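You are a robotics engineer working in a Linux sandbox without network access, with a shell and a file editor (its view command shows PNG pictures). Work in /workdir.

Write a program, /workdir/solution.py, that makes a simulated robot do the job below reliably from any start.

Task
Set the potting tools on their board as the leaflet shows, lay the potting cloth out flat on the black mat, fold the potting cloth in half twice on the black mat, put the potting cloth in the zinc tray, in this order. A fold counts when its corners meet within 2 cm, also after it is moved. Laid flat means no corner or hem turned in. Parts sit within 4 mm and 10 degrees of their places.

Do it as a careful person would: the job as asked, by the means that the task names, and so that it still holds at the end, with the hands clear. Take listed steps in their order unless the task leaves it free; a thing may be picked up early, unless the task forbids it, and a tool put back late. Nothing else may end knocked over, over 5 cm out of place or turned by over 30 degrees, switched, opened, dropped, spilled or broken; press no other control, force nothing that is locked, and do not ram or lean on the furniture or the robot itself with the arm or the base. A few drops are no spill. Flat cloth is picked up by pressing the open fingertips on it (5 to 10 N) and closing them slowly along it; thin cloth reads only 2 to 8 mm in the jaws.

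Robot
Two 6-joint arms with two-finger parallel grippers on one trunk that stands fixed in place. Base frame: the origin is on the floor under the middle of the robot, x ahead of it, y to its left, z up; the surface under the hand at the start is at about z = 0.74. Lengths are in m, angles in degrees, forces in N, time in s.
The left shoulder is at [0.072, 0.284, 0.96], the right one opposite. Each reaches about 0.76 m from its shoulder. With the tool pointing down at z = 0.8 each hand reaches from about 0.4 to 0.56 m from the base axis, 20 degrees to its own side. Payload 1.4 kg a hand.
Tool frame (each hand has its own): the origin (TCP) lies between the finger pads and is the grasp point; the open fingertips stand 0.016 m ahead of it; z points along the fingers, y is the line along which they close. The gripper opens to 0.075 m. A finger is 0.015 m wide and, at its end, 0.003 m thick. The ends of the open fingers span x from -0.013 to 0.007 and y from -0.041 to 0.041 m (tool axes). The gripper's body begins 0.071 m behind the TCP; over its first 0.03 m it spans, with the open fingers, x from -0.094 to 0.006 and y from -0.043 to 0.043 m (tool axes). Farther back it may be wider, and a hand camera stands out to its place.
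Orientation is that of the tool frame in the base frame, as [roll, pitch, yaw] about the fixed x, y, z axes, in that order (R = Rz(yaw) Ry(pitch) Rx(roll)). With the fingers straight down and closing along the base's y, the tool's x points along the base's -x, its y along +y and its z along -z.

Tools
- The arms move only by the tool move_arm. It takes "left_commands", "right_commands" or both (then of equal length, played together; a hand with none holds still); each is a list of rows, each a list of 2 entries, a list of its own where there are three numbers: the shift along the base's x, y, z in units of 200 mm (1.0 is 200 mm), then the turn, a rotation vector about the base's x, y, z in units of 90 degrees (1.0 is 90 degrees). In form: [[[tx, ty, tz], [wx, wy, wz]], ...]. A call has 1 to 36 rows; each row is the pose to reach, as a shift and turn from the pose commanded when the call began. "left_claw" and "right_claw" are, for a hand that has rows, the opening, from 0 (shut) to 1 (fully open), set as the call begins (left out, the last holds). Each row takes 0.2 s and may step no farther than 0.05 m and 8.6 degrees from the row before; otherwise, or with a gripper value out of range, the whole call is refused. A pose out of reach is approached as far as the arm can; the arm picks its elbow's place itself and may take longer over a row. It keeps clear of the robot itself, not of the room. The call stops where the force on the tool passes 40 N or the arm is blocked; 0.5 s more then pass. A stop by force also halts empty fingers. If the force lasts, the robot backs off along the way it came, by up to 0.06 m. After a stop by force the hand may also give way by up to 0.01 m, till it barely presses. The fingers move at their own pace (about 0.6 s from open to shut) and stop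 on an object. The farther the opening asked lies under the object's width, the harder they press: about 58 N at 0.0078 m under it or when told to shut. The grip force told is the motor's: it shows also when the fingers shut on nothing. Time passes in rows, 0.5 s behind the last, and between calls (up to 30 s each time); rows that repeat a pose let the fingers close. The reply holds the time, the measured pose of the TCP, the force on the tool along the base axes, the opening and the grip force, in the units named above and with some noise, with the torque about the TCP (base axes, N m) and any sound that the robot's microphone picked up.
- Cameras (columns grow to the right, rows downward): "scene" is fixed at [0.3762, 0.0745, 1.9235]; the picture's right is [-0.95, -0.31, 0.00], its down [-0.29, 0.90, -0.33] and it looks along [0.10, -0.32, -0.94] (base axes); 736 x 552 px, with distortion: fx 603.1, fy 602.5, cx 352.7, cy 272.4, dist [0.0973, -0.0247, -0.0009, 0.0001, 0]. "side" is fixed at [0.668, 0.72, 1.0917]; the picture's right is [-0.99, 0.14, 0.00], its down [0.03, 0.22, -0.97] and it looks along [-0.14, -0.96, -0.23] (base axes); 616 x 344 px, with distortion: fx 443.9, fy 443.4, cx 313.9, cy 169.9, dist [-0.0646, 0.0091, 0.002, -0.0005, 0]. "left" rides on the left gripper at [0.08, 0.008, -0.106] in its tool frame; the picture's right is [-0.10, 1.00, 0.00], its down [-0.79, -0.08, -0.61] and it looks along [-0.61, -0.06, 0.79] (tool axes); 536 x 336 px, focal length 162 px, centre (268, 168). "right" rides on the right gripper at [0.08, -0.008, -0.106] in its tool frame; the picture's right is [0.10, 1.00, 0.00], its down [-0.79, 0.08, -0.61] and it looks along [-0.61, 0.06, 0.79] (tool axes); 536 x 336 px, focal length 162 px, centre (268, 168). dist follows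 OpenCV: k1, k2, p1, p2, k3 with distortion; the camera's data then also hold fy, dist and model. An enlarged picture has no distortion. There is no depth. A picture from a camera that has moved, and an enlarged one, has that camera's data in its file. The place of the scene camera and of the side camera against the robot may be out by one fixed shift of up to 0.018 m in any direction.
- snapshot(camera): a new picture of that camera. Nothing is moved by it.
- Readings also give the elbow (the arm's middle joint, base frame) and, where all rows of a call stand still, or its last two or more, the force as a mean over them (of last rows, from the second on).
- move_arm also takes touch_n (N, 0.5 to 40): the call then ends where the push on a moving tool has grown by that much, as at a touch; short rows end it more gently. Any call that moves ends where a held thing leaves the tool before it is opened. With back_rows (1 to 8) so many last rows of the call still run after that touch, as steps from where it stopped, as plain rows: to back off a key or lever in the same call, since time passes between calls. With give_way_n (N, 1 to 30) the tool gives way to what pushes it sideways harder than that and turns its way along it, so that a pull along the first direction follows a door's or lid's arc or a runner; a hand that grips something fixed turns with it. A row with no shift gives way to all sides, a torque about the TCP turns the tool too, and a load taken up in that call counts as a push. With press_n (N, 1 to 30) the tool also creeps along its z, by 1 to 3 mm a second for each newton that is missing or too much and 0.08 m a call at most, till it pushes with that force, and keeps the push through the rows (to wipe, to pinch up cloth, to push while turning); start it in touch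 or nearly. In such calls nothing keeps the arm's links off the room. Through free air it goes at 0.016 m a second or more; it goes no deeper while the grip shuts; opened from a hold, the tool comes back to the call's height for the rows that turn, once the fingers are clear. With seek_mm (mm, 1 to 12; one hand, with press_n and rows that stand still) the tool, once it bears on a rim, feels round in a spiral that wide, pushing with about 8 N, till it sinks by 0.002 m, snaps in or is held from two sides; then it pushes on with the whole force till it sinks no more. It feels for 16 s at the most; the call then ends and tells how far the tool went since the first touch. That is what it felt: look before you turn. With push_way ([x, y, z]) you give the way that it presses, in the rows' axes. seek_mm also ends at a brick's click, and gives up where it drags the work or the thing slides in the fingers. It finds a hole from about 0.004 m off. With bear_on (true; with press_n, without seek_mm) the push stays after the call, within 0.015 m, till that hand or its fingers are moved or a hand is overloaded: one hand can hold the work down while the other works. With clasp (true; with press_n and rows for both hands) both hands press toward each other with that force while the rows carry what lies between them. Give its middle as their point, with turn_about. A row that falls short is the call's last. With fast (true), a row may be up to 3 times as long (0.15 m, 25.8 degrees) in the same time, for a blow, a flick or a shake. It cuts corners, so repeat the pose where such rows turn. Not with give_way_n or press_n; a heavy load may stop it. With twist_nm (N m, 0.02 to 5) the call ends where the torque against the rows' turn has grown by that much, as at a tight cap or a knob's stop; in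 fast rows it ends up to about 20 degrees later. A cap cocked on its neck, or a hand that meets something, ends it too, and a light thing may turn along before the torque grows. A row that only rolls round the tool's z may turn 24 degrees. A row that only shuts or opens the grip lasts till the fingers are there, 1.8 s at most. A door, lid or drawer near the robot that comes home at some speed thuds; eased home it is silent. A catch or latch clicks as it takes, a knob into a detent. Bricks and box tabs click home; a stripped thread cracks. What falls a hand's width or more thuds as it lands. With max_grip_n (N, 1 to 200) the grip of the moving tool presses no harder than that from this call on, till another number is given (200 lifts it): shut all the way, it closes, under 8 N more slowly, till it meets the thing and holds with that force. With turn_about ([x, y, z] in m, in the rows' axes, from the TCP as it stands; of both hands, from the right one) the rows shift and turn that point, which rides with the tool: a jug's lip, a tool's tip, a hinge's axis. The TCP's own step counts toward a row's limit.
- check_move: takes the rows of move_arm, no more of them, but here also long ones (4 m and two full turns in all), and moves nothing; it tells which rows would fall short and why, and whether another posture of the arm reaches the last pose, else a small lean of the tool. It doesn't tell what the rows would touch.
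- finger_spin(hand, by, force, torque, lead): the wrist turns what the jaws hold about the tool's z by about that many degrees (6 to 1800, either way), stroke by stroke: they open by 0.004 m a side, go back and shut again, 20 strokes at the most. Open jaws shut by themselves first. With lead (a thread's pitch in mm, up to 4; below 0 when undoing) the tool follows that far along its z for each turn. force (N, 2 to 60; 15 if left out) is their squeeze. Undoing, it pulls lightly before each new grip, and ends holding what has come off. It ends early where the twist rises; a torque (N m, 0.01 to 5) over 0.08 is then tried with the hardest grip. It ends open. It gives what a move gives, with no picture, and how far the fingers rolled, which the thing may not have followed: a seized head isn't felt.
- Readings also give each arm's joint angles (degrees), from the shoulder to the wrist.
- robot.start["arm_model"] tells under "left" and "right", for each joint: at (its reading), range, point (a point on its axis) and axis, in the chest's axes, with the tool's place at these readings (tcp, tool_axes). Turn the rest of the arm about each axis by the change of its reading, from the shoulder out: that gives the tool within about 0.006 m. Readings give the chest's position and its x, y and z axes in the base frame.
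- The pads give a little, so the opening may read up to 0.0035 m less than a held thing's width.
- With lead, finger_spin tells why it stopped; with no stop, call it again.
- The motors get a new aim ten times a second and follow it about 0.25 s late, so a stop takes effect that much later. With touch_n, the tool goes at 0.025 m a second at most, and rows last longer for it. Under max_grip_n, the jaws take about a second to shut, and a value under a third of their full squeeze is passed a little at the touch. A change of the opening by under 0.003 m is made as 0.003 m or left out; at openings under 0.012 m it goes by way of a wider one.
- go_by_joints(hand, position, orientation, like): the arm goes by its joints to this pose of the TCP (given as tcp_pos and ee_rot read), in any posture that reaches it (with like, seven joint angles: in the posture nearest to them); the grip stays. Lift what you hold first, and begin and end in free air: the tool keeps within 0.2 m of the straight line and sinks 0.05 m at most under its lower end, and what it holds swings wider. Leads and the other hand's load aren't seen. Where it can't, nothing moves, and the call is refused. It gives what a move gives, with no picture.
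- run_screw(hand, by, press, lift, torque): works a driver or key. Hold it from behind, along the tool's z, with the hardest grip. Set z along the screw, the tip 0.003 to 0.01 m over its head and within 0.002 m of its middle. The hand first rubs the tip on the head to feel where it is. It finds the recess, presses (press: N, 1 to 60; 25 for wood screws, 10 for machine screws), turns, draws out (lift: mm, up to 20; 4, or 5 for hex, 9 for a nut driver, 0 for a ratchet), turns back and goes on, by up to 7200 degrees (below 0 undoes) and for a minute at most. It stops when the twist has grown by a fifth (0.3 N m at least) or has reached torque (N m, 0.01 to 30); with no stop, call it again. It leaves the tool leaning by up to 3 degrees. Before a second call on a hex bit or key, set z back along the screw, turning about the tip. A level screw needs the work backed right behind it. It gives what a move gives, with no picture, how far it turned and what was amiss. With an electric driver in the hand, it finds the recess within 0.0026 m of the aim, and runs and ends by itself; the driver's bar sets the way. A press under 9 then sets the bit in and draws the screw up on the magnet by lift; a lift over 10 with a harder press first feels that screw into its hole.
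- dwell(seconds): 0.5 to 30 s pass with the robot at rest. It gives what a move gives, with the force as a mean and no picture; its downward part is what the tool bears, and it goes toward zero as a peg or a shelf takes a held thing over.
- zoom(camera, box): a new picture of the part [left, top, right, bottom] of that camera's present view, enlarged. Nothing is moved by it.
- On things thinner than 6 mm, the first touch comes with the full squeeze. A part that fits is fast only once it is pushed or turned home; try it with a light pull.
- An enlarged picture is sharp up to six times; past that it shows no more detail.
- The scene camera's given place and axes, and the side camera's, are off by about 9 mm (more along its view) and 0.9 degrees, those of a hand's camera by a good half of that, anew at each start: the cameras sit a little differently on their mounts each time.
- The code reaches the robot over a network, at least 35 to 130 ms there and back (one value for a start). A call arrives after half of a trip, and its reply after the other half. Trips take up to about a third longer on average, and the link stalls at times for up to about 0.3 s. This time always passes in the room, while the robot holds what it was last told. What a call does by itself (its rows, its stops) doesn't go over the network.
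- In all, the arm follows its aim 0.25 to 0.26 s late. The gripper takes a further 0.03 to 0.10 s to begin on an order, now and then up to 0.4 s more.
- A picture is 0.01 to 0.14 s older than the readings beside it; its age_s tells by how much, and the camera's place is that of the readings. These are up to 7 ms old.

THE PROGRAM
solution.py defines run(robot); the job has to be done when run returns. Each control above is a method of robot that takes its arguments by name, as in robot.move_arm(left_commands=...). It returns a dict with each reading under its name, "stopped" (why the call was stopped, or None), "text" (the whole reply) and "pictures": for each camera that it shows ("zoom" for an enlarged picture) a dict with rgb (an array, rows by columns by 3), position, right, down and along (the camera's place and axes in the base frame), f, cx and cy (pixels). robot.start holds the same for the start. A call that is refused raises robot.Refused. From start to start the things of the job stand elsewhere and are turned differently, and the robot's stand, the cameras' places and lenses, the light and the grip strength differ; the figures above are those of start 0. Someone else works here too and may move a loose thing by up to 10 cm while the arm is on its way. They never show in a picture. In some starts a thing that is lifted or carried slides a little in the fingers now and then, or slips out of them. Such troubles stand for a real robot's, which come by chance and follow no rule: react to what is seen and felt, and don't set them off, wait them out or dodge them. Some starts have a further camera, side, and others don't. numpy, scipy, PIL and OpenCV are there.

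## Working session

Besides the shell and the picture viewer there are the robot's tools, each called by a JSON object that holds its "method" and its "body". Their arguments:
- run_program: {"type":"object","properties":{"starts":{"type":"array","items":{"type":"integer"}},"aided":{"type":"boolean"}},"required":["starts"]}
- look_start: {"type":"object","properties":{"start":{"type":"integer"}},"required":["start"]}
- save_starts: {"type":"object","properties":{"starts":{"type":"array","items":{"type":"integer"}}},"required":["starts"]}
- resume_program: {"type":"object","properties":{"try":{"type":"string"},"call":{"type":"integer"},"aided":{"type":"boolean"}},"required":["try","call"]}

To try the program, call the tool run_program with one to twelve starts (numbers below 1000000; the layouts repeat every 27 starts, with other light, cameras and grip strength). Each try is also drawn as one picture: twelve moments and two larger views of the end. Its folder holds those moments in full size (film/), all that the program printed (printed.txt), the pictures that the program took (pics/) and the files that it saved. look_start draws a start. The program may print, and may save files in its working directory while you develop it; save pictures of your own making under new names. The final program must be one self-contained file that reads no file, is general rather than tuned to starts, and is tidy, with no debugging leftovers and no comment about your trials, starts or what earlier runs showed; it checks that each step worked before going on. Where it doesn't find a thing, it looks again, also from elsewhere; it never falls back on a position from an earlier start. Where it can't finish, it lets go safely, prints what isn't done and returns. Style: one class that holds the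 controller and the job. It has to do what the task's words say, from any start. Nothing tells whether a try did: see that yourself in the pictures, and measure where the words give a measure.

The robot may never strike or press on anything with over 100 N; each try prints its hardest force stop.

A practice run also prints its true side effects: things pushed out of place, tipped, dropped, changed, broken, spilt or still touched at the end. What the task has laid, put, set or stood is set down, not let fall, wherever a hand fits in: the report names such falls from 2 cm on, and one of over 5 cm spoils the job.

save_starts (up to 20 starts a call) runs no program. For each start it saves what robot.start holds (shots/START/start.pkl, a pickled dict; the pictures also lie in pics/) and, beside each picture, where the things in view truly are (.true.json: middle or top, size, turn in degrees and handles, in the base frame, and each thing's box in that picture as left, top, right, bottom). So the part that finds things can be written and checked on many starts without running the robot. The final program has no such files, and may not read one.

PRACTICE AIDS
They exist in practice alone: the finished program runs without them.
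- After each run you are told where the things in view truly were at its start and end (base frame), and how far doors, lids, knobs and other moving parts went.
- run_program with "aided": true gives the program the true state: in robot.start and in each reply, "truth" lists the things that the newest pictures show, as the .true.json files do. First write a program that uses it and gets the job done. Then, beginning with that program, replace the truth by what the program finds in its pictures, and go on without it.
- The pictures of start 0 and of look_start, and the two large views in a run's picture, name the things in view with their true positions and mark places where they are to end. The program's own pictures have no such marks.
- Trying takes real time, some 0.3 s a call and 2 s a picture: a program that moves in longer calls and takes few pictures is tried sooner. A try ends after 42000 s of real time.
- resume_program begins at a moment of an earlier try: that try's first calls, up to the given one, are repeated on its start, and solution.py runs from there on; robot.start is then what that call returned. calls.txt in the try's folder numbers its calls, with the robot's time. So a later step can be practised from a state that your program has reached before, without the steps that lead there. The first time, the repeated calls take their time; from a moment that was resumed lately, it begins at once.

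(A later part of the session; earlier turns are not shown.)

```bash
cd /workdir && wc -l src/*.py && cat src/p_cloth.py
```

```text
   211 src/a_geom.py
   256 src/b_vision.py
   107 src/c_body.py
    92 src/d_space.py
   214 src/e_cloth_vision.py
   320 src/f_items.py
   288 src/g_arms.py
   175 src/h_plan.py
   455 src/k_items.py
   194 src/m_room.py
   459 src/p_cloth.py
   260 src/q_fold.py
    36 src/r_job.py
  3067 total

    # ------------------------------------------------------------ handling the cloth

    def look_at_cloth(self, name="scene", near=None, half=0.36):
        """The cloth as a camera shows it round the mat or round a place, or None."""
        grid = lift_to(plan_points(self.mat[:2, 3] if near is None else near, half), MAT_Z + 0.002)
        cam = self.zoom_on(name, grid[::len(grid) - 1, ::len(grid) - 1].reshape(-1, 3))
        hidden = cam.covered.astype(np.uint8)
        paint_hull(hidden, cam, apply(self.board, box_corners([0, 0, -0.01], [*BOARD_HALF + 0.003, 0.011])))
        for part in [s for parts in self.item_solids().values() for s in parts]:
            paint_hull(hidden, cam, apply(part.T, box_corners([0, 0, 0], part.half + part.radius * np.array([1, 1, 0]))))
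        pixels = project(cam, grid)
        tones, unknown = sample(cam.tones, pixels), (sample(hidden, pixels) > 0) | ~in_view(cam, pixels)
        unknown[[0, -1]] = unknown[:, [0, -1]] = True
        unknown |= apply(inverse(self.table_frame()), grid)[..., 0] < -MAT_HALF[0] - 0.012
        on_mat = (np.abs(apply(inverse(self.mat), grid)[..., :2]) < MAT_HALF).all(2)
        bare = on_mat & ~unknown & (tones[..., 0] - tones[..., 1] < 0.13)
        if bare.sum() > 2000:
            tones[..., :2] -= np.median(tones[bare], 0)[:2] - 0.02
        view = cloth_view(grid[0, 0, :2], tones, unknown, near)
        if view: view.rgb = sample(cam.rgb, pixels); view.tones = tones; view.unk = unknown  # DEV
        return view

    def pinch_options(self, hand, point, along, gap, play=0.2, moves=(), height=MAT_Z):
        """Tool poses that set both fingertips on the mat, closing about along a heading, and can go on by these moves; and their costs."""
        options = [(off, hand_axes(along + off + side, lean)) for off in np.unique([-play, 0, play])
                   for side in (-math.pi / 2, math.pi / 2) for lean in np.radians(np.arange(-28, 41, 4))]
        T = tip_poses(np.array([R for _, R in options]), lift_to(point, height))
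        slack, room = self.pose_quality(hand, T, gap, skip=("table", OTHER[hand]))
        for move in [pose(p=0.05 * UP), *moves]:
            slack = np.minimum(slack, self.angles_for(hand, move @ T)[1])
        return T, (3 * np.abs([off for off, _ in options]) + 4 * (1 + T[:, 2, 2]) + 4 * np.maximum(0.25 - slack, 0)
                   + 60 * np.maximum(0.025 - room, 0) + 50 * ((slack < 0.03) | (room < 0.006)))

    def pinch_pair(self, points, along, gap, play=0.0):
        """Poses for both hands to pinch at their points side by side, and their cost."""
        (A, a), (B, b) = (self.pinch_options(h, points[h], along[h], gap, play) for h in HANDS)
        i, k = np.unravel_index(np.argsort(a[:, None] + b, axis=None)[:1300], (len(a), len(b)))
        cost = a[i] + b[k]
        if cost[0] < 50:
            cost += 2 * crowding(self.arms_apart({"left": A[i], "right": B[k]}, gap))
        return {"left": A[i[cost.argmin()]], "right": B[k[cost.argmin()]]}, float(cost.min())

    def work_jaws(self, hands, gap, rows=1, **options):
        """Sets the opening while the arms keep their aim."""
        call = {}
        for h in hands:
            call[h + "_commands"], call[h + "_claw"] = [[[0, 0, 0], [0, 0, 0]]] * rows, min(1.0, gap / FULL_GAP)
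        self.reading = self.robot.move_arm(**call, **options)
        for h in hands:
            self.aim_lost[h] = bool(self.aim_lost[h] or self.reading["stopped"] or "press_n" in options)

    def push(self, hands, force):
        """Options of a move that keep the fingertips pressed straight down."""
        return {"press_n": force, "push_way": unit(sum(unit(give(h, self.motor_angles(h))[1]) for h in hands)).tolist()}

    def touch_down(self, poses, gap, force, within=0.01):
        """Sets the open fingertips of one or both hands on the cloth, this near their places along the closing line, and presses."""
        aims = dict(poses)
        for _ in range(3):
            self.follow({h: [shifted(T, z * UP) for z in (0.027, 0.02, 0.014)] for h, T in aims.items()}, 0.025)
            for h, T in aims.items():
                self.settle(h, shifted(T, 0.014 * UP), 0.0015, 2)
            self.follow({h: [shifted(T, 0.001 * UP)] for h, T in aims.items()}, 0.006, free=False, still=1)
            misses = {h: (self.tip(h) - apply(poses[h], FINGERTIP)) * [1, 1, 0] for h in aims}
            aims = {h: shifted(T, -0.7 * misses[h]) for h, T in aims.items() if abs(misses[h] @ T[:3, 1]) > within}
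            if not aims:
                break
            log('   again', {h: np.round(misses[h] * 1e3, 1) for h in aims})  # DEV
        self.trail = [{h: self.tip(h) for h in poses}]  # DEV
        angles = {h: self.angles_for(h, shifted(self.where(h), np.clip(T[2, 3] - 0.001 - self.where(h)[2, 3], -0.004, 0) * UP))[0] for h, T in poses.items()}
        self.play({h: [q + force * give(h, q)[0]] for h, q in angles.items()})
        self.work_jaws(poses, gap, 2, **self.push(poses, force))
        self.trail.append({h: self.tip(h) for h in poses})  # DEV

    def pinch(self, poses, gap, lift=0.025, within=0.01):
        """Presses the open fingertips on the cloth and shuts them slowly; tells whether they hold cloth."""
        self.touch_down(poses, gap, 7, within)
        for grip in (6, 25):
            self.work_jaws(poses, 0, max_grip_n=grip, **self.push(poses, 7))
        self.trail.append({h: self.tip(h) for h in poses})  # DEV
        self.follow({h: [shifted(self.where(h), lift * UP)] for h in poses}, 0.015)
        for h, T in poses.items(): log('   pinch', h, 'lean', round(np.degrees(np.arccos(-T[2, 2]))), self.gap(h), np.round((np.array([t[h] for t in self.trail]) - apply(T, FINGERTIP)) * 1e3).astype(int).tolist())  # DEV
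        return all(map(self.holds_cloth, poses))

    def stroke(self, hand, T, by, gap, swing=0.0):
        """Presses the fingertips on the cloth and draws it along the mat, turning it as well."""
        self.travel(hand, shifted(T, 0.05 * UP), gap, still=0)
        self.touch_down({hand: T}, gap, 3)
        start, by, count = self.where(hand), lift_to(by, 0.0), math.ceil(max(norm(by) / 0.01 + 0.4, abs(swing) / 0.07))
        parts = np.arange(1, count + 1) / count
        path = tip_poses(np.array([turn(s * swing * UP) @ start[:3, :3] for s in parts]), self.tip(hand) + np.outer(parts, by + STROKE_LAG * unit(by)))
        self.aim[hand] = self.motor_angles(hand)
        self.play({hand: list(self.angles_for(hand, path)[0])}, **self.push([hand], 3))
        self.trail.append({hand: self.tip(hand)})  # DEV
        self.follow({hand: [shifted(self.where(hand), 0.05 * UP)]}, 0.02, still=0)
        log('   stroke', hand, np.round(by * 1e3), round(np.degrees(swing)), np.round((np.array([t[hand] for t in self.trail]) - apply(T, FINGERTIP)) * 1e3).astype(int).tolist())  # DEV

    def holds_cloth(self, hand):
        return 0.001 < self.gap(hand) < 0.03

    def cloth_shift(self, hand, view, point):
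        """How far the cloth round a point lies from where a view showed it, as a hand's camera sees it; None if it is not that cloth."""
        near = self.look_at_cloth(hand, point, 0.06)
        if near is None:
            return None
        known = (near.unknown == 0).astype(np.float32)
        wider = plan_sample(view, view.red, plan_points(point, 0.082))
        scores = np.nan_to_num(cv2.matchTemplate(wider, near.red, cv2.TM_CCOEFF_NORMED, mask=known), posinf=0, neginf=0)
        scores = cv2.resize(scores, None, fx=4, fy=4, interpolation=cv2.INTER_CUBIC)
        shift = 0.022 - ((np.array(cv2.minMaxLoc(scores)[3]) + 0.5) / 4 - 0.5) * PLAN_STEP
        log('   shift', hand, np.round(shift * 1e3, 1), '%.2f' % scores.max(), 'known %.2f' % known.mean()); dev_near(self, near, view, point)  # DEV
        return shift if scores.max() > 0.6 and np.abs(shift).max() < 0.021 else None

    def let_go(self, hands, gap=0.04):
        self.work_jaws(hands, gap)
        self.follow({h: [shifted(self.where(h), 0.07 * UP)] for h in hands}, 0.025, still=0)

    def stretch(self, longest):
        """Draws the hands apart until the cloth between them is taut; gives the length that it has between them."""
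        poses = {h: self.where(h) for h in HANDS}
        span = self.tip("left") - self.tip("right")
        wanted = reached = norm(span)
        while wanted < longest and wanted - reached < 0.02 and all(map(self.holds_cloth, HANDS)):
            wanted += 0.03
            self.follow({h: [shifted(poses[h], SIDE[h] * unit(span) * (wanted - norm(span)) / 2)] for h in HANDS}, 0.02, free=False)
            reached = norm(self.tip("left") - self.tip("right"))
        log('   stretch %.3f -> %.3f %.3f' % (norm(span), wanted, reached), self.gap('left'), self.gap('right'))  # DEV
        return reached - 0.6 * (wanted - reached)

    # ------------------------------------------------------------ laying the cloth down

    def ground_costs(self):
        """A map of how unfit each place round the mat is for the cloth, and one of the room that a hand has there."""
        grid = box_grid(self.mat[:2, 3], (0.6, 0.6), 0.01, MAT_Z + 0.008)
        parts = self.furniture()
        tall = [s for group in self.item_solids().values() for s in group if s.half[2] > 0.015]

        def away(solids, z=0.0):
            return np.min([distance_to(s, grid + z * UP) for s in solids] + [np.ones(len(grid))], 0)

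        def within(distance, margin):
            return np.clip(1 - distance / margin, 0, 1)

        off_mat, tray = distance_to(solid(self.mat, (*MAT_HALF, 0.1)), grid), [solid(self.tray, (*TRAY_HALF, TRAY_RIM))]
        platform = away([solid(pose(p=PLATFORM[0]), PLATFORM[1] + [0, 0, 0.1])])
        front = apply(inverse(self.table_frame()), grid)[:, 0] + MAT_HALF[0] + 0.012
        cost = (np.clip(off_mat / 0.015 + 0.5, 0, 1) + 8 * np.maximum(off_mat, 0) + 6 * within(away(tray), 0.015)
                + 15 * within(away(parts["board"]), 0.02) + 15 * within(away(tall), 0.06) + 6 * within(platform, 0.02)
                + 6 * within(away(parts["leaflet"], 0.03), 0.02) + 4 * within(front, 0.01))
        room = np.min([away(tray + parts["board"]), away(tall) - 0.03, platform - 0.02, front + 0.01], 0)
        return NS(origin=grid[0, :2], cost=cost.reshape(121, 121), room=room.reshape(121, 121), front=front.reshape(121, 121))

    def lay_options(self, hands, span, outline, drag, central=False):
        """Places to lay the cloth, best first. The hands end a span apart; outline(s) is the cloth's half width s behind them."""
        ground, (behind, widths) = self.ground_costs(), np.array(outline).T
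        s = np.linspace(behind[0], behind[-1], 13)
        shape = np.array([(-b, w * k) for b, w in zip(s, np.interp(s, behind, widths)) for k in np.linspace(-1, 1, 13)])
        trail = shape[-13:] - [drag, 0]
        middles = box_grid(self.mat[:2, 3], (0.15, 0.15), 0.01)[:, :2]
        options = []
        for way in heading(self.mat[:, 0]) + np.radians(np.arange(0, 360, 10)):
            m = direction(way)
            axes, fronts = np.array([m, across(m)]), middles + m * behind[-1] / 2
            aim = self.mat[:2, 3] + 0.055 * m if central else [self.mat[0, 3] - 0.02, 0.0]
            common = (map_value(ground, ground.cost, fronts[:, None] + shape @ axes).mean(1)
                      + 0.04 * map_value(ground, ground.cost, fronts[:, None] + trail @ axes).mean(1)
                      + 0.3 * np.abs(middles - aim).sum(1))
            for side in (1, -1) if len(hands) == 2 else (0,):
                if side * m[0] < -0.2:
                    continue
                cost, ends = common + 0.1 * (1 - side * m[0]) * abs(side), {}
                for h in hands:
                    ends[h] = fronts + side * SIDE[h] * across(m) * span / 2
                    last, first = (np.linalg.norm(p - SHOULDER[h][:2], axis=1) for p in (ends[h], ends[h] - m * behind[-1]))
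                    cost = cost + (4 * np.maximum(last - 0.63, 0) + 20 * np.maximum(last - 0.68, 0) + 6 * np.maximum(0.2 - last, 0)
                                   + 3 * np.maximum(first - 0.63, 0) + 20 * np.maximum(first - 0.72, 0) + 6 * np.maximum(0.19 - first, 0)
                                   + 12 * np.maximum(0.03 - map_value(ground, ground.room, ends[h]), 0))
                k = cost.argmin()
                options.append(NS(cost=float(cost[k]), way=m, side=side, ends={h: ends[h][k] for h in hands}))
        return sorted(options, key=lambda o: o.cost)

    def lay_route(self, end, way, length, drag, ground=MAT_Z):
        """Where a hand goes to trail hanging cloth of this length onto the ground and to end at a place."""
        steps = [(-length - drag - 0.015, length + 0.035), (-length - drag + 0.125, length - 0.04), (-0.09, 0.12),
                 (-0.025, 0.04), (0.012, 0.03), (0.0, 0.005)]
        return [np.r_[end + s * way, ground + z] for s, z in steps]

    def lay_down(self, options, length, grips):
        """Takes the hanging cloth to the first place that the arms can serve and lays it there; gives that place."""
        starts = {h: self.where(h) for h in grips}
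        for option, drag in [(o, d) for o in options[:4] for d in (0.07, 0.035, 0.0)] + [(o, 0.0) for o in options[4:12]]:
            routes = {h: self.lay_route(option.ends[h], option.way, length, drag) for h in grips}
            if any(distance_to(solid(pose(p=PLATFORM[0]), PLATFORM[1] + [0, 0, 1]), r[0]) < 0.025 for r in routes.values()):
                continue
            axes = {h: [turn([0, 0, heading(-option.way) - grips[h].inward]) @ grips[h].pose[:3, :3]] * len(routes[h]) for h in grips}
            plans, cost = self.plan_routes(starts, routes, axes)
            if cost < 50:
                log('   lay', 'way %.0f' % np.degrees(heading(option.way)), 'cost %.2f %.1f' % (option.cost, cost), 'drag', drag, 'len %.2f' % length, list(option.ends.values()))  # DEV
                self.follow(plans, 0.03, free=False)
                return option
        return None

    # ------------------------------------------------------------ spreading the cloth

    def reach_for(self, hand, spots):
        """How hard it is for a hand to pinch each spot, and where: one that is too far off has to be stroked nearer first."""
        count, ground = len(spots.hem), self.ground_costs()
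        efforts = [self.pinch_options(hand, spots.points[k], heading(spots.along[k]), PINCH_GAP)[1].min() for k in np.arange(1, count + 1, 3) % count]
        efforts, handy = np.repeat(efforts, 3)[:count], ground.origin + 0.01 * np.argwhere((ground.room > 0.05) & (ground.cost < 2))
        handy = np.vstack([handy[np.linalg.norm(handy - SHOULDER[hand][:2], axis=1) < EASY_REACH], SHOULDER[hand][:2]])
< truncated lines 227-245 >
...interp(span[..., 1] / (np.linalg.norm(span, axis=2) + 1e-9), [-0.5, -0.3, 1.0], [-50, -0.6, 0]))
        best, near = NS(score=-1.5, grips=None), np.linalg.norm(spots.points[:, None] - spots.points, axis=2) < 0.025
        for _ in range(25 * both):
            i, k = np.unravel_index(score.argmax(), score.shape)
            if score[i, k] < best.score:
                break
            pair = {"left": i, "right": k}
            poses, cost = self.pinch_pair({h: places[h][pair[h]] for h in HANDS}, {h: heading(spots.along[pair[h]]) for h in HANDS}, PINCH_GAP, 0.2)
            rating = score[i, k] - 0.3 * crowding(self.arms_apart({h: poses[h][None] for h in HANDS}, PINCH_GAP))[0]
            if cost < 50 and rating > best.score:
                best = NS(score=rating, grips={h: grip(h, pair[h], poses[h]) for h in HANDS})
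                best.text = 'score %.2f worth %.1f %.1f hold %.1f len %.3f dir %d cost %.1f fetch %s' % (score[i, k], spots.worth[i], spots.worth[k], hold_worth(spots)[i, k], norm(spots.points[i] - spots.points[k]), np.degrees(heading(span[i, k])), cost, [int(1e3 * norm(g.point - g.spot)) for g in best.grips.values()])  # DEV
            score[np.ix_(near[i], near[k])] = -math.inf
        if best.grips:
            log('   pair', best.text)  # DEV
            return best.grips
        hand = max(HANDS, key=lambda h: worth[h].max())
        k = worth[hand].argmax()
        poses, costs = self.pinch_options(hand, places[hand][k], heading(spots.along[k]), PINCH_GAP)
        return {hand: grip(hand, k, poses[costs.argmin()])} if costs.min() < 50 else None

    def grip_anew(self, hand, grip, camera):
        """The grip at about the same place as a camera shows the cloth now, or None."""
        view = self.look_at_cloth(camera, grip.point, 0.13)
        if view is None:
            return None
        spots = edge_spots(view)
        off = np.linalg.norm(spots.points - grip.point, axis=1)
        k = np.argmax(spots.worth - (off / 0.03) ** 2 + spots.along @ grip.along)
        T, cost = self.pinch_options(hand, spots.points[k], heading(spots.along[k]), PINCH_GAP)
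        cost += (3 * (3 - (T[:, :3, :3] * grip.pose[:3, :3]).sum((1, 2)))
                 + 2 * crowding(self.arms_apart({hand: T, OTHER[hand]: self.where(OTHER[hand])[None]}, PINCH_GAP)))
        log('   moved', hand, camera, np.round((spots.points[k] - grip.point) * 1e3), 'hem %.1f worth %.1f cost %.1f' % (spots.hem[k], spots.worth[k], cost.min()))  # DEV
        if off[k] > 0.045 or spots.worth[k] < -1.5 or cost.min() >= 50:
            return None
        return NS(spot=grip.spot, point=spots.points[k], along=spots.along[k], hem=spots.hem[k], pose=T[cost.argmin()])

    def take_edge(self, hand, grip):
        """Looks at a spot of the edge once more and pinches it; gives the grip that holds, or None."""
        for attempt in range(3):
            seen = self.grip_anew(hand, grip, "scene")
            if seen is None:
                self.travel(hand, shifted(grip.pose, 0.1 * UP), PINCH_GAP)
                seen = self.grip_anew(hand, grip, hand)
            if seen is None:
                break
            grip, gap = seen, PINCH_GAP + 0.005 * attempt
            T = shifted(grip.pose, lift_to(0.006 * attempt * across(grip.along), 0.0))
            self.travel(hand, shifted(T, 0.07 * UP), gap, still=0)
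            dev_pinch(self, hand, T)  # DEV
            if self.pinch({hand: T}, gap):
                return grip
            self.let_go([hand], PINCH_GAP)
        return None

    def lay_from_one_hand(self, hand, grip):
        """Draws the cloth over the mat with the one hand that holds it."""
        grip.inward = heading(self.mat[:2, 3] - self.tip(hand)[:2])
        self.carry({hand: [np.r_[(self.tip(hand)[:2] + self.mat[:2, 3]) / 2, max(self.tip(hand)[2], MAT_Z + 0.25)]]})
        return self.lay_down(self.lay_options([hand], 0.0, [(0.0, 0.03), (0.34, 0.14)], 0.07), 0.36, {hand: grip})

    def lay_from_both_hands(self, view, held):
        """Lifts the cloth, draws it taut and lays it down, if it can with the side that lay up still up."""
        span, middle = held["left"].spot - held["right"].spot, (held["left"].spot + held["right"].spot) / 2
        body = (view.middle - middle) @ across(unit(span))
        width = norm(self.tip("left") - self.tip("right"))
        first = self.lay_options(HANDS, 0.3, [(-0.045, 0.17), (0.33, HALF_SIDE)], 0.07)[0]
        line = first.ends["left"] - first.ends["right"]
        over = (first.ends["left"] + first.ends["right"]) / 2 - 0.18 * first.way
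        up = {h: np.r_[self.tip(h)[:2] + 0.3 * (view.middle - middle), MAT_Z + 0.16] for h in HANDS}
        high = {h: np.r_[over + SIDE[h] * unit(line) * max(width, min(width + 0.04, 0.2)) / 2, MAT_Z + 0.41] for h in HANDS}
        swing = turn([0, 0, wrap(heading(line) - heading(span))])
        if not self.carry({h: [up[h], high[h]] for h in HANDS}, {h: [held[h].pose[:3, :3], swing @ held[h].pose[:3, :3]] for h in HANDS}):
            log('   NO LIFT')  # DEV
            return None
        width = self.stretch(0.47)
        if not all(map(self.holds_cloth, HANDS)):
            return None
        dev_hang(self)  # DEV
        length = float(np.interp(width, [0.2, 0.3, 0.37, 0.43], [0.39, 0.33, 0.315, 0.29]))
        outline = [(-0.02, width / 2 + 0.02), (length, min(width / 2 + 0.05, HALF_SIDE))]
        options = sorted(self.lay_options(HANDS, width, outline, 0.07, 0.32 < width < 0.38), key=lambda o: o.cost + 1.0 * (o.side * body < -0.04))
        log('   flip', round(body, 3), options[0].side)  # DEV
        for side in (options[0].side, -options[0].side):
            for h in HANDS:
                held[h].inward = heading(span) + side * math.pi / 2
            laid = self.lay_down([o for o in options if o.side == side], length, held)
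            if laid:
                return laid
        return None

    def put_down(self, gap=0.04):
        """Brings whatever cloth the hands still hold down to the mat, and lets go."""
        hands = [h for h in HANDS if self.gap(h) < 0.03 and np.abs(self.motor_angles(h) - PARKED).max() > 0.1]
        for _ in range(3):
            high = [h for h in hands if self.holds_cloth(h) and self.tip(h)[2] > MAT_Z + 0.03]
            if high:
                inward = self.mat[:2, 3] - np.mean([self.tip(h)[:2] for h in high], 0)
                log('   put down', high)  # DEV
                any(self.carry({h: [np.r_[self.tip(h)[:2] + s * inward, MAT_Z + 0.015]] for h in high}, free=False) for s in (0.7, 1.0, 0.3, 0.0))
        if hands:
            self.let_go(hands, gap)

    def spread_once(self, view, grips):
        """Takes the cloth by its edge, with both hands or one, and lays it down anew; gives the way that its free side trails."""
        held = {}
        for grip in grips.values():
            if norm(grip.point - grip.spot) > 0 and self.draw_cloth(grip.spot + 0.008 * across(grip.along), grip.point - grip.spot, gap=0.035):
                self.park()
                dev_fetched(self, grips)  # DEV
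        for hand in sorted(grips, key=lambda h: -grips[h].hem):
            grip = self.take_edge(hand, grips[hand])
            if grip is not None:
                held[hand] = grip
                if len(held) < len(grips):
                    self.carry({hand: [self.tip(hand) + lift_to(0.015 * unit(grips[OTHER[hand]].point - grip.point), 0.0)]}, still=0)
        laid = self.lay_from_both_hands(view, held) if len(held) == 2 else None
        holding = [h for h in held if self.holds_cloth(h)]
        if len(holding) == 1 and (self.tip(holding[0])[2] > MAT_Z + 0.08 or view.share < 0.5 or len(grips) == 1):
            self.work_jaws([OTHER[holding[0]]], PINCH_GAP)
            self.park([OTHER[holding[0]]])
            laid = self.lay_from_one_hand(holding[0], held[holding[0]])
        self.put_down()
        return -laid.way if laid else np.zeros(2)

    # ------------------------------------------------------------ smoothing the cloth

    def cloth_in_sight(self):
        """The cloth, wherever it lies on the table, as the scene camera shows it or else a hand's; or None."""
        self.park()
        self.track_furniture(self.picture("scene"))
        looks = [("scene", middle) for middle in (None, *apply(self.table_frame(), [[0, 0.4, 0], [0, -0.4, 0]])[:, :2])]
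        for camera, middle in itertools.chain(looks, ((hand, None) for hand in self.lookouts())):
            view = self.look_at_cloth(camera, middle)
            if view is not None and view.share > 0.08:
                return view
        return None

    def best_square(self, corners):
        """The corners of the nearest good place on the mat for the outspread cloth."""
        ground, middle = self.ground_costs(), corners.mean(0)
        yaw = heading(sum(direction(heading(c - middle) - k * math.pi / 2) for k, c in enumerate(corners)))
        middles, options = box_grid(self.mat[:2, 3], (0.08, 0.08), 0.008)[:, :2], []
        for swing in np.radians(np.arange(-44, 45, 4)):
            cost = (8 * self.footprint_costs(ground, middles, direction(yaw + swing + math.pi / 4), (CLOTH_SIDE / 2 + 0.01,) * 2)
                    + np.linalg.norm(middles - middle, axis=1) + 0.2 * abs(swing) + 4 * np.maximum(middles[:, 0] - 0.5, 0))
            options.append((cost.min(), middles[cost.argmin()], yaw + swing))
        _, middle, yaw = min(options, key=lambda o: o[0])
        return np.array([middle + CLOTH_SIDE / math.sqrt(2) * direction(yaw + k * math.pi / 2) for k in range(4)])

    def draw_cloth(self, point, by, swing=0.0, gap=STROKE_GAP, height=MAT_Z):
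        """Strokes the cloth from a point by a shift and a turn, with the hand that is best for it; tells whether one could."""
        options, moves = [], [flat_pose(*point + s * by, 0.0, s * swing) @ pose(p=-lift_to(point, 0.0)) for s in (0.5, 1.0)]
        for hand, off in itertools.product(HANDS, (0.0, 0.4, -0.4, 0.8, -0.8, 1.2, -1.2)):
            T, cost = self.pinch_options(hand, point, heading(point - SHOULDER[hand][:2]) + math.pi / 2 + off, gap, 0.0, moves, height)
            _, room = self.pose_quality(hand, np.array(moves) @ T[cost.argmin()], gap, ("table", OTHER[hand]))
            options.append((cost.min() + 0.1 * abs(off) + norm(point - SHOULDER[hand][:2]) + 50 * (room.min() < 0.006), hand, T[cost.argmin()]))
        cost, hand, T = min(options, key=lambda o: o[0])
        if cost < 50:
            self.stroke(hand, T, by, gap, swing)
        return cost < 50

    def unroll(self, state, side):
        """Draws the cloth away from the side whose hem is rolled under, so that the mat turns it out; tells whether a hand could."""
        a, b, shorts = state.corners[side - 2], state.corners[side - 1], np.maximum(state.short[[side - 3, side - 1]], 0.006)
        ground, out, run = self.ground_costs(), across(unit(a - b)), min(0.045 + 1.1 * shorts.max(), 0.135)
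        edge = a + (b - a) * (0.2 + 0.6 * shorts[1] / shorts.sum())
        ways = sorted((direction(heading(out) + off) for off in (0.0, 0.25, -0.25)),
                      key=lambda way: self.footprint_costs(ground, (a + b) / 2 - HALF_SIDE * out + run * way, out, (HALF_SIDE,) * 2) - 3 * way @ out)
        strokes = [(edge - inset * out, part * run * way) for part in (1.0, 0.75) for inset in (0.035, 0.06, 0.09, 0.12) for way in ways
                   if map_value(ground, ground.front, edge + part * run * way) > -0.045]
        return any(map_value(ground, ground.room, point + by) > 0.035 and self.draw_cloth(point, by, gap=0.06) for point, by in strokes)

    def draw_corner(self, state, goal, worn):
        """Strokes the corner outward that most needs it, and has been least worn by strokes; gives the wear after that."""
        order = np.argsort([heading(turn(-heading(self.mat[:, 0]) * UP)[:2, :2] @ (c - state.middle)) for c in state.corners])
        out = np.array([unit(c - goal.mean(0)) for c in goal])
        hidden = np.maximum(state.missing, np.maximum(state.notches, np.roll(state.notches, 1)))
        short = np.maximum(state.short, 0)
        need = (np.roll(hidden, 2) + 0.5 * hidden + 0.4 * np.maximum(state.slack, 0) + 0.3 * (short + np.roll(short, 1))
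                + 0.5 * ((goal - state.corners) * out).sum(1))
        for k in np.argsort(-(need + 0.01) * 0.45 ** worn[np.argsort(order)]):
            by = goal[k] - state.corners[k] + out[k] * min(0.008 + 1.5 * hidden[k - 2], 0.05)
            outward = float(np.clip(by @ out[k], 0.016, 0.08))
            by = outward * out[k] + np.clip(by @ across(out[k]), -outward, outward) * across(out[k])
            point = state.corners[k] - out[k] * (0.036 + state.missing[k])
            if (state.missing[k] < 0.008 or k == state.missing.argmin()) and self.draw_cloth(point, by):
                return 0.7 * worn + (order == k)
        return worn

    def smooth(self, view, trailing):
        """Strokes the cloth outward until it lies square on the mat; gives the last view and whether it does."""
        worn, least, pulls = np.zeros(4), [], 0
        for _ in range(14):
            state = squareness(view)
            goal, side = self.best_square(state.corners), rolled_side(view, state, trailing)
            astray = np.linalg.norm(goal - state.corners, axis=1).max()
            dev_smooth(self, view, state, astray)  # DEV
            least.append(min(least[-1:] + [max(state.flaw, 0.4 * astray)]))
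            if least[-1] < FLAT_FLAW and max(state.flaw, 0.4 * astray) < FLAT_FLAW:
                return view, True
            if view.share < 0.78 or (len(least) > 5 and least[-1] > least[-6] - 0.002):
                break
            if side is None:
                worn = self.draw_corner(state, goal, worn)
            elif pulls < 3 and self.unroll(state, side):
                pulls += 1
            else:
                break
            view = self.cloth_in_sight()
            if view is None:
                break
        return view, view is not None and squareness(view).flaw < 1.4 * FLAT_FLAW

    def lay_flat(self):
        """Lays the cloth out until it lies flat on the mat; gives the view of it, or None."""
        rng, trailing, stalled, widest, self.heap = np.random.default_rng(int(self.reading["clock"])), np.zeros(2), 0, 0.0, []
        for _ in range(14):
            view = self.cloth_in_sight()
            if view is not None and view.share > 0.8 and squareness(view).flaw < 0.09:
                view, flat = self.smooth(view, trailing)
                if flat:
                    return view
            if view is None:
                continue
            stalled, widest = (0, view.share) if view.share > widest + 0.04 or stalled == 5 else (stalled + 1, widest)
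            grips = self.choose_grips(view, trailing, rng, 0.03 + 0.07 * stalled, stalled < 5 or view.share > 0.68)
            dev_round(self, view, grips)  # DEV
            trailing = self.spread_once(view, grips) if grips else trailing
        return None
```

```bash
cd /workdir && cat src/q_fold.py src/r_job.py
```

```text
    # ------------------------------------------------------------ folding

    def footprint_costs(self, ground, middles, u, half):
        """How unfit the mat is for a rectangle of cloth at these middles, with its first half size along u."""
        shape = box_grid((0, 0), half, 0.02)[:, :2] @ np.array([u, across(u)])
        return map_value(ground, ground.cost, np.asarray(middles)[..., None, :] + shape).mean(-1)

    def crease_grips(self, view, corners, sides, insets):
        """The ways for two hands to pinch a crease that runs from the middle of one of these sides to the opposite one."""
        halves, grips = (corners + np.roll(corners, -1, 0)) / 2, []
        for k in sides:
            u = unit(halves[k] - halves[k - 2])
            left, right = inset_point(view, halves[k], -u, insets[k]), inset_point(view, halves[k - 2], u, insets[k - 2])
            poses, cost = self.pinch_pair({"left": left, "right": right}, dict.fromkeys(HANDS, heading(across(u))), FOLD_GAP)
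            grips.append(NS(u=u, middle=(left + right) / 2, reach=norm(left - right) / 2, poses=poses, cost=cost))
        return [grip for grip in grips if grip.cost < 50]

    def fold_places(self, grips, run, sequel):
        """Where cloth that hangs from its crease may be laid after such a run, best first; sequel(way) rates the way that the crease comes to face."""
        ground, middles, places = self.ground_costs(), box_grid(self.mat[:2, 3], (0.14, 0.14), 0.014)[:, :2], []
        for grip, side in itertools.product(grips, (1, -1)):
            way, width = side * across(grip.u), grip.reach + HEM_INSET + 0.01
            cost = (grip.cost + sequel(way) + 8 * self.footprint_costs(ground, middles, grip.u, (width, HALF_SIDE / 2 + 0.015))
                    + 0.15 * self.footprint_costs(ground, middles - way * (run - 0.1), grip.u, (width, 0.02)) + np.linalg.norm(middles - grip.middle, axis=1))
            for h in HANDS:
                end = middles + SIDE[h] * grip.u * grip.reach + way * (HALF_SIDE / 2 - RIDGE)
                last, first = (np.linalg.norm(p - SHOULDER[h][:2], axis=1) for p in (end, end - way * (run - 0.02)))
                cost = cost + (8 * np.maximum(last - 0.5, 0) + 8 * np.maximum(first - 0.6, 0) + 8 * np.maximum(0.26 - np.minimum(last, first), 0)
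                               + 15 * np.maximum(0.06 - map_value(ground, ground.room, end), 0))
            places += [NS(cost=float(cost[k]), grip=grip, way=way, middle=middles[k]) for k in np.argsort(cost)[[0, 8, 30, 80]]]
        return sorted(places, key=lambda place: place.cost)

    def plan_folds(self, grips, route, sequel, closed=(0, 0)):
        """Ways to lift the cloth by its crease and lay it down along a route, with its closed edge the higher one; best first."""
        found, (backs, heights, tilts, slants) = [], np.array([(0, HALF_SIDE + 0.032, 0, 0), *route]).T
        for place in self.fold_places(grips, backs[1], sequel):
            grip = place.grip
            middles = np.c_[place.middle + np.outer(HALF_SIDE / 2 - RIDGE - backs, place.way), MAT_Z + heights]
            middles[0, :2] = grip.middle
            arms = grip.reach * np.c_[np.outer(np.cos(slants), grip.u), np.sin(slants) * np.sign(grip.u @ closed)]
            turns = [turn(tilt * lift_to(across(place.way), 0.0)) for tilt in tilts]
            place.plans, effort = self.plan_routes(grip.poses, {h: middles + SIDE[h] * arms for h in HANDS},
                                                   {h: [R @ grip.poses[h][:3, :3] for R in turns] for h in HANDS}, creased=True)
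            place.parts = (grip.cost, place.cost, effort)  # DEV
            place.cost += 0.2 * effort
            found += [place] if effort < 50 else []
            if len(found) == 6:
                break
        return sorted(found, key=lambda place: place.cost)

    def to_tray(self):
        return unit(self.tray[:2, 3] - self.mat[:2, 3])

    def first_folds(self, view):
        return self.plan_folds(self.crease_grips(view, squareness(view).corners, range(4), [HEM_INSET] * 4), FIRST_FOLD, lambda way: -0.2 * way @ self.to_tray())

    def second_folds(self, view, strip):
        return self.plan_folds(self.crease_grips(view, strip.corners, (0, 2), STRIP_INSETS), SECOND_FOLD,
                               lambda way: 0.5 * way[0] - 0.3 * unit(way + strip.facing) @ self.to_tray(), strip.facing)

    def strip_places(self, strip):
        """The strip's present place and the best place on the mat for its second fold, each with its cost."""
        ground, middles = self.ground_costs(), np.vstack([strip.middle, box_grid(self.mat[:2, 3], (0.14, 0.14), 0.014)[:, :2]])
        reach, places = np.max([np.linalg.norm(middles - SHOULDER[h][:2], axis=1) for h in HANDS], 0), []
        for swing in np.radians(np.roll(np.arange(-120, 121, 10), -12)):
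            facing = direction(heading(strip.facing) + swing)
            cost = (6 * self.footprint_costs(ground, middles, facing, (HALF_SIDE / 2 + 0.01, HALF_SIDE + 0.01)) + 0.25 * abs(swing)
                    + 2 * np.linalg.norm(middles - strip.middle, axis=1) - 0.3 * facing @ self.to_tray() + 1.5 * facing[0] ** 2
                    + 5 * np.maximum(reach - 0.46, 0))
            for k in [0] * (not places) + list(np.argsort(cost)[[0, 5, 15]]):
                span = ((HALF_SIDE - sum(STRIP_INSETS)) / 2 - 0.004 * bool(places)) * facing
                grip = min(self.pinch_pair({"left": middles[k] + s * span, "right": middles[k] - s * span}, dict.fromkeys(HANDS, heading(across(facing))), FOLD_GAP)[1] for s in (1, -1))
                places.append(NS(cost=cost[k] + grip, middle=middles[k], swing=swing, grip=grip))
        return places[0], min(places[1:], key=lambda place: place.cost)

    def steer_strip(self, strip, place):
        """Draws the strip by the corner, and in the way, that bring it nearest to a place."""
        ground, options, length = self.ground_costs(), [], across(strip.facing)
        for corner, angle, run in itertools.product(strip.corners, np.radians(range(0, 101, 20)), (0.025, 0.05, 0.09, 0.13)):
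            out, aside = (u * np.sign(u @ (corner - strip.middle)) for u in (length, strip.facing))
            point, by = corner - 0.028 * (out + aside), run * (math.cos(angle) * out + math.sin(angle) * aside)
            corners, swing = towed(strip.corners, point, by)
            lying = self.footprint_costs(ground, corners.mean(0), direction(heading(length) + swing), (HALF_SIDE, HALF_SIDE / 2))
            cramped = max(0.03 - map_value(ground, ground.room, point + by), 0) + 0.01 * map_value(ground, ground.cost, np.array([point, point + by])).sum()
            options.append((0.3 * abs(place.swing - swing) + norm(place.middle - corners.mean(0)) + 0.15 * lying + 3 * cramped + 0.1 * run, point, by, swing))
        return any(self.draw_cloth(*option[1:]) for option in sorted(options, key=lambda o: o[0])[:25])

    def arrange_strip(self, closed):
        """Turns and straightens the strip until both hands can take it across its middle; gives the view and the strip, or None."""
        for attempt in range(14):
            view = self.cloth_in_sight()
            strip = view and oblong(view, closed)
            if not strip or not 0.4 < view.share < 0.56:
                return None
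            closed, short, (here, best) = strip.facing, CLOTH_SIDE - strip.sides[[0, 2]], self.strip_places(strip)
            flaw = max(*short, *strip.ragged[[0, 2]], 0.7 * strip.skew)
            dev_strip(self, view, strip, flaw, here, best)  # DEV
            if attempt == 13 and flaw < 0.02:
                return view, strip
            if flaw < 0.035 and (here.grip > best.grip + 1.2 or here.cost > best.cost + 0.5 + 0.15 * attempt):
                self.steer_strip(strip, best)
            elif flaw > 0.008 + 0.0004 * attempt:
                k = 2 * int(short.argmax())
                ends = sorted(((k, k + 1), (k + 1, k)), key=lambda e: (strip.corners[e[0]] - strip.corners[e[1]]) @ (strip.middle - best.middle))
                any(self.draw_cloth(strip.corners[i] + 0.04 * unit(strip.middle - strip.corners[i]) + 0.01 * unit(strip.corners[3 - i] - strip.corners[i]),
                                    (0.015 + flaw) * unit(strip.corners[i] - strip.corners[other])) for i, other in ends)
            else:
                return view, strip
        return None

    def fold(self, view, places, thinnest):
        """Pinches the crease with both hands, lifts the cloth and lays it at the first passable place; gives that place, or None."""
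        for place in places:
            poses = place.grip.poses
            for hand, T in poses.items():
                if norm(self.where(hand) - shifted(T, 0.06 * UP)) > 0.1:
                    self.travel(hand, shifted(T, 0.06 * UP), FOLD_GAP, still=2)
            if self.passable({h: [T, *place.plans[h]] for h, T in poses.items()}):
                break
        else:
            return None
        dev_place(self, place)  # DEV
        shifts = {h: self.cloth_shift(h, view, apply(T, FINGERTIP)[:2]) for h, T in poses.items()}
        if any(shift is None for shift in shifts.values()):
            return None
        held = self.pinch({h: shifted(T, lift_to(shifts[h], 0.0)) for h, T in poses.items()}, FOLD_GAP, 0.012, 0.003)
        dev_ridge(self, view, place, shifts)  # DEV
        if not held or not all(thinnest < self.gap(h) < 0.009 for h in HANDS):
            self.let_go(HANDS, FOLD_GAP)
            return None
        held = not self.follow(place.plans, 0.03, free=False) and all(map(self.holds_cloth, HANDS))
        dev_laid(self)  # DEV
        self.release_crease(HANDS)
        return place if held else None

    def release_crease(self, hands):
        """Opens a little and draws the fingers back off the crease."""
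        if max(self.tip(h)[2] for h in hands) > MAT_Z + 0.03:
            return self.put_down()
        self.work_jaws(hands, 0.016)
        back = {h: shifted(self.where(h), 0.004 * UP - 0.035 * self.where(h)[:3, 2]) for h in hands}
        return self.follow({h: [T, shifted(T, 0.05 * UP)] for h, T in back.items()}, 0.02, still=0)

    def fold_once(self):
        """Lays the cloth out flat and folds it in half; gives the way that the crease faces, or None."""
        for _ in range(4):
            view = self.lay_flat()
            if view is None:
                break
            dev_stage(self, 'flat')  # DEV
            place = self.fold(view, self.first_folds(view), 0.001)
            if place:
                return place.way
        return None

    def fold_again(self, closed):
        """Folds the strip, whose crease faces this way, in half; gives the ways that both creases face, or None."""
        dev_stage(self, 'fold1', closed)  # DEV
        for _ in range(3):
            view, strip = self.arrange_strip(closed) or (None, None)
            if strip is None:
                break
            dev_stage(self, 'strip', strip.facing)  # DEV
            closed, place = strip.facing, self.fold(view, self.second_folds(view, strip), 0.00295)
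            if place:
                return closed, place.way
        return None

    # ------------------------------------------------------------ taking the folded cloth to the tray

    def aim_packet(self, creases):
        """Turns the folded cloth until its closed corner points at the tray; gives its view and outline, or None if it is not folded."""
        for attempt in range(5):
            view = self.cloth_in_sight()
            if view is None or not 0.19 < view.share < 0.32:
                return None
            packet = oblong(view, creases[1])
            packet.creases = across(packet.facing) * np.sign(across(packet.facing) @ creases[0]), packet.facing
            swing = wrap(heading(self.tray[:2, 3] - packet.middle) - heading(sum(packet.creases)))
            dev_packet(self, view, packet, swing)  # DEV
            if abs(swing) < 0.3 or attempt == 4:
                break
            swing = next((s for s in np.clip(swing, -1.4, 1.4) * np.array([1, 0.6, 0.3]) if self.draw_cloth(packet.middle, np.zeros(2), s, 0.06)), 0.0)
            creases = [direction(heading(way) + swing) for way in packet.creases]
        return view, packet

    def plan_tow(self, point, along, by):
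        """How one hand takes the folded cloth by its crease at a point and tows it, low, over the rim into the tray."""
        route = [*lift_to([point + 0.04 * unit(by), point + by - 0.03 * unit(by)], MAT_Z + TOW_HEIGHT), lift_to(point + by, TRAY_Z + 0.009)]
        best = NS(cost=math.inf)
        for hand in HANDS:
            poses, costs = self.pinch_options(hand, point, along, TOW_GAP, 0.0, height=MAT_Z + 0.007)
            for half in np.split(np.arange(len(poses)), 2):
                k = half[costs[half].argmin()]
                if costs[k] < min(best.cost, 50):
                    plans, cost = self.plan_routes({hand: poses[k]}, {hand: route}, creased=True)
                    if cost < 50 and costs[k] + 0.2 * cost < best.cost:
                        best = NS(cost=costs[k] + 0.2 * cost, hand=hand, pose=poses[k], plans=plans)
        return best

    def tow(self, view, packet, aside, wary):
        """Takes the folded cloth this far from its closed corner and tows it into the tray; tells whether it was held."""
        k = int((packet.corners[1] - packet.corners[0]) @ packet.creases[0] > 0)
        apex, along, back = packet.corners[k], packet.corners[1 - k] - packet.corners[k], packet.corners[3 - k] - packet.corners[k]
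        point = apex + unit(back) * max(norm(back) - HALF_SIDE + RIDGE - 0.008, 0.003) + aside * unit(along)
        by = self.tray[:2, 3] - packet.middle
        plan = self.plan_tow(point, heading(across(along)), by + 0.015 * unit(by))
        log('   tow', plan.cost, plan.cost < 50 and plan.hand, 'size', packet.sides)  # DEV
        if plan.cost >= 50:
            return False
        hand = plan.hand
        self.travel(hand, shifted(plan.pose, 0.06 * UP), TOW_GAP, still=2)
        shift = self.cloth_shift(hand, view, point)
        if shift is None and wary:
            return False
        T = plan.pose if shift is None else shifted(plan.pose, lift_to(shift / 2, 0.0))
        for goal, step in ((shifted(T, 0.035 * UP), 0.02), (T, 0.012)):
            self.follow({hand: [goal]}, step)
            self.settle(hand, goal, 0.002, 2)
        self.work_jaws([hand], 0, 2, max_grip_n=25)
        log('   tow grip', self.gap(hand))  # DEV
        if not self.holds_cloth(hand):
            self.let_go([hand], TOW_GAP)
            return False
        self.follow(plan.plans, 0.025, free=False)
        dev_laid(self)  # DEV
        self.release_crease([hand])
        return True

    def settle_in_tray(self):
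        """Slides the folded cloth off the tray's rim, square into its middle; gives the view of it once it lies inside, or None."""
        for attempt in range(4):
            self.park()
            self.track_furniture(self.picture("scene"))
            view = self.look_at_cloth("scene", self.tray[:2, 3], 0.3)
            if view is None:
                break
            margin = (TRAY_HALF - np.abs(apply(inverse(self.tray), lift_to(view.outline, TRAY_Z))[:, :2])).min()
            dev_tray(self, view, margin)  # DEV
            if margin > (0.026, 0.016, 0.008, 0.004)[attempt]:
                return view
            packet = oblong(view, self.tray[:2, 0])
            if attempt == 3 or norm(packet.middle - self.tray[:2, 3]) > 0.11:
                break
            swing = 0.8 * wrap(heading(self.tray[:, 0]) - heading(packet.facing))
            self.draw_cloth(packet.middle, self.tray[:2, 3] - packet.middle, swing, 0.06, TRAY_Z + 0.002)
        return None

    def stow_cloth(self, creases):
        """Brings the folded cloth, whose creases face these ways, into the tray; tells whether it lies there and is still folded."""
        dev_stage(self, 'fold2', creases)  # DEV
        for attempt, aside in enumerate((0.03, 0.03, 0.045, 0.06, 0.03)):
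            view, packet = self.aim_packet(creases) or (None, None)
            if packet is None:
                break
            creases, view = packet.creases, self.tow(view, packet, aside, attempt < 1) and self.settle_in_tray()
            if view:
                return 0.19 < view.share < 0.32
        return False

    # ------------------------------------------------------------ the job

    def take_bearings(self):
        """Finds mat, board and tray and measures the arms against them; tells whether it found them."""
        self.park()
        if not any(self.survey() for _ in range(3)):
            return False
        self.calibrate()
        self.review()
        return True

    def fill_board(self):
        self.clear_board()
        return self.set_tools()

    def put_cloth_away(self):
        """Lays the cloth out, folds it twice and puts it in the tray; it begins anew where a step has not worked."""
        self.clear_tray()
        dev_stage(self, 'items')  # DEV
        for _ in range(4):
            closed = self.fold_once()
            creases = None if closed is None else self.fold_again(closed)
            if creases is not None and self.stow_cloth(creases):
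                return True
        return False

    def perform(self):
        """Takes the steps in their order until one fails; gives those that are not done."""
        steps = {"finding mat, board and tray": self.take_bearings, "setting the tools on their board": self.fill_board,
                 "laying out and folding the cloth and putting it in the tray": self.put_cloth_away}
        undone = list(itertools.dropwhile(lambda name: steps[name](), steps))
        if self.homes and not self.return_furniture():
            undone.append("putting board and tray back in their places")
        self.park()
        return undone
```

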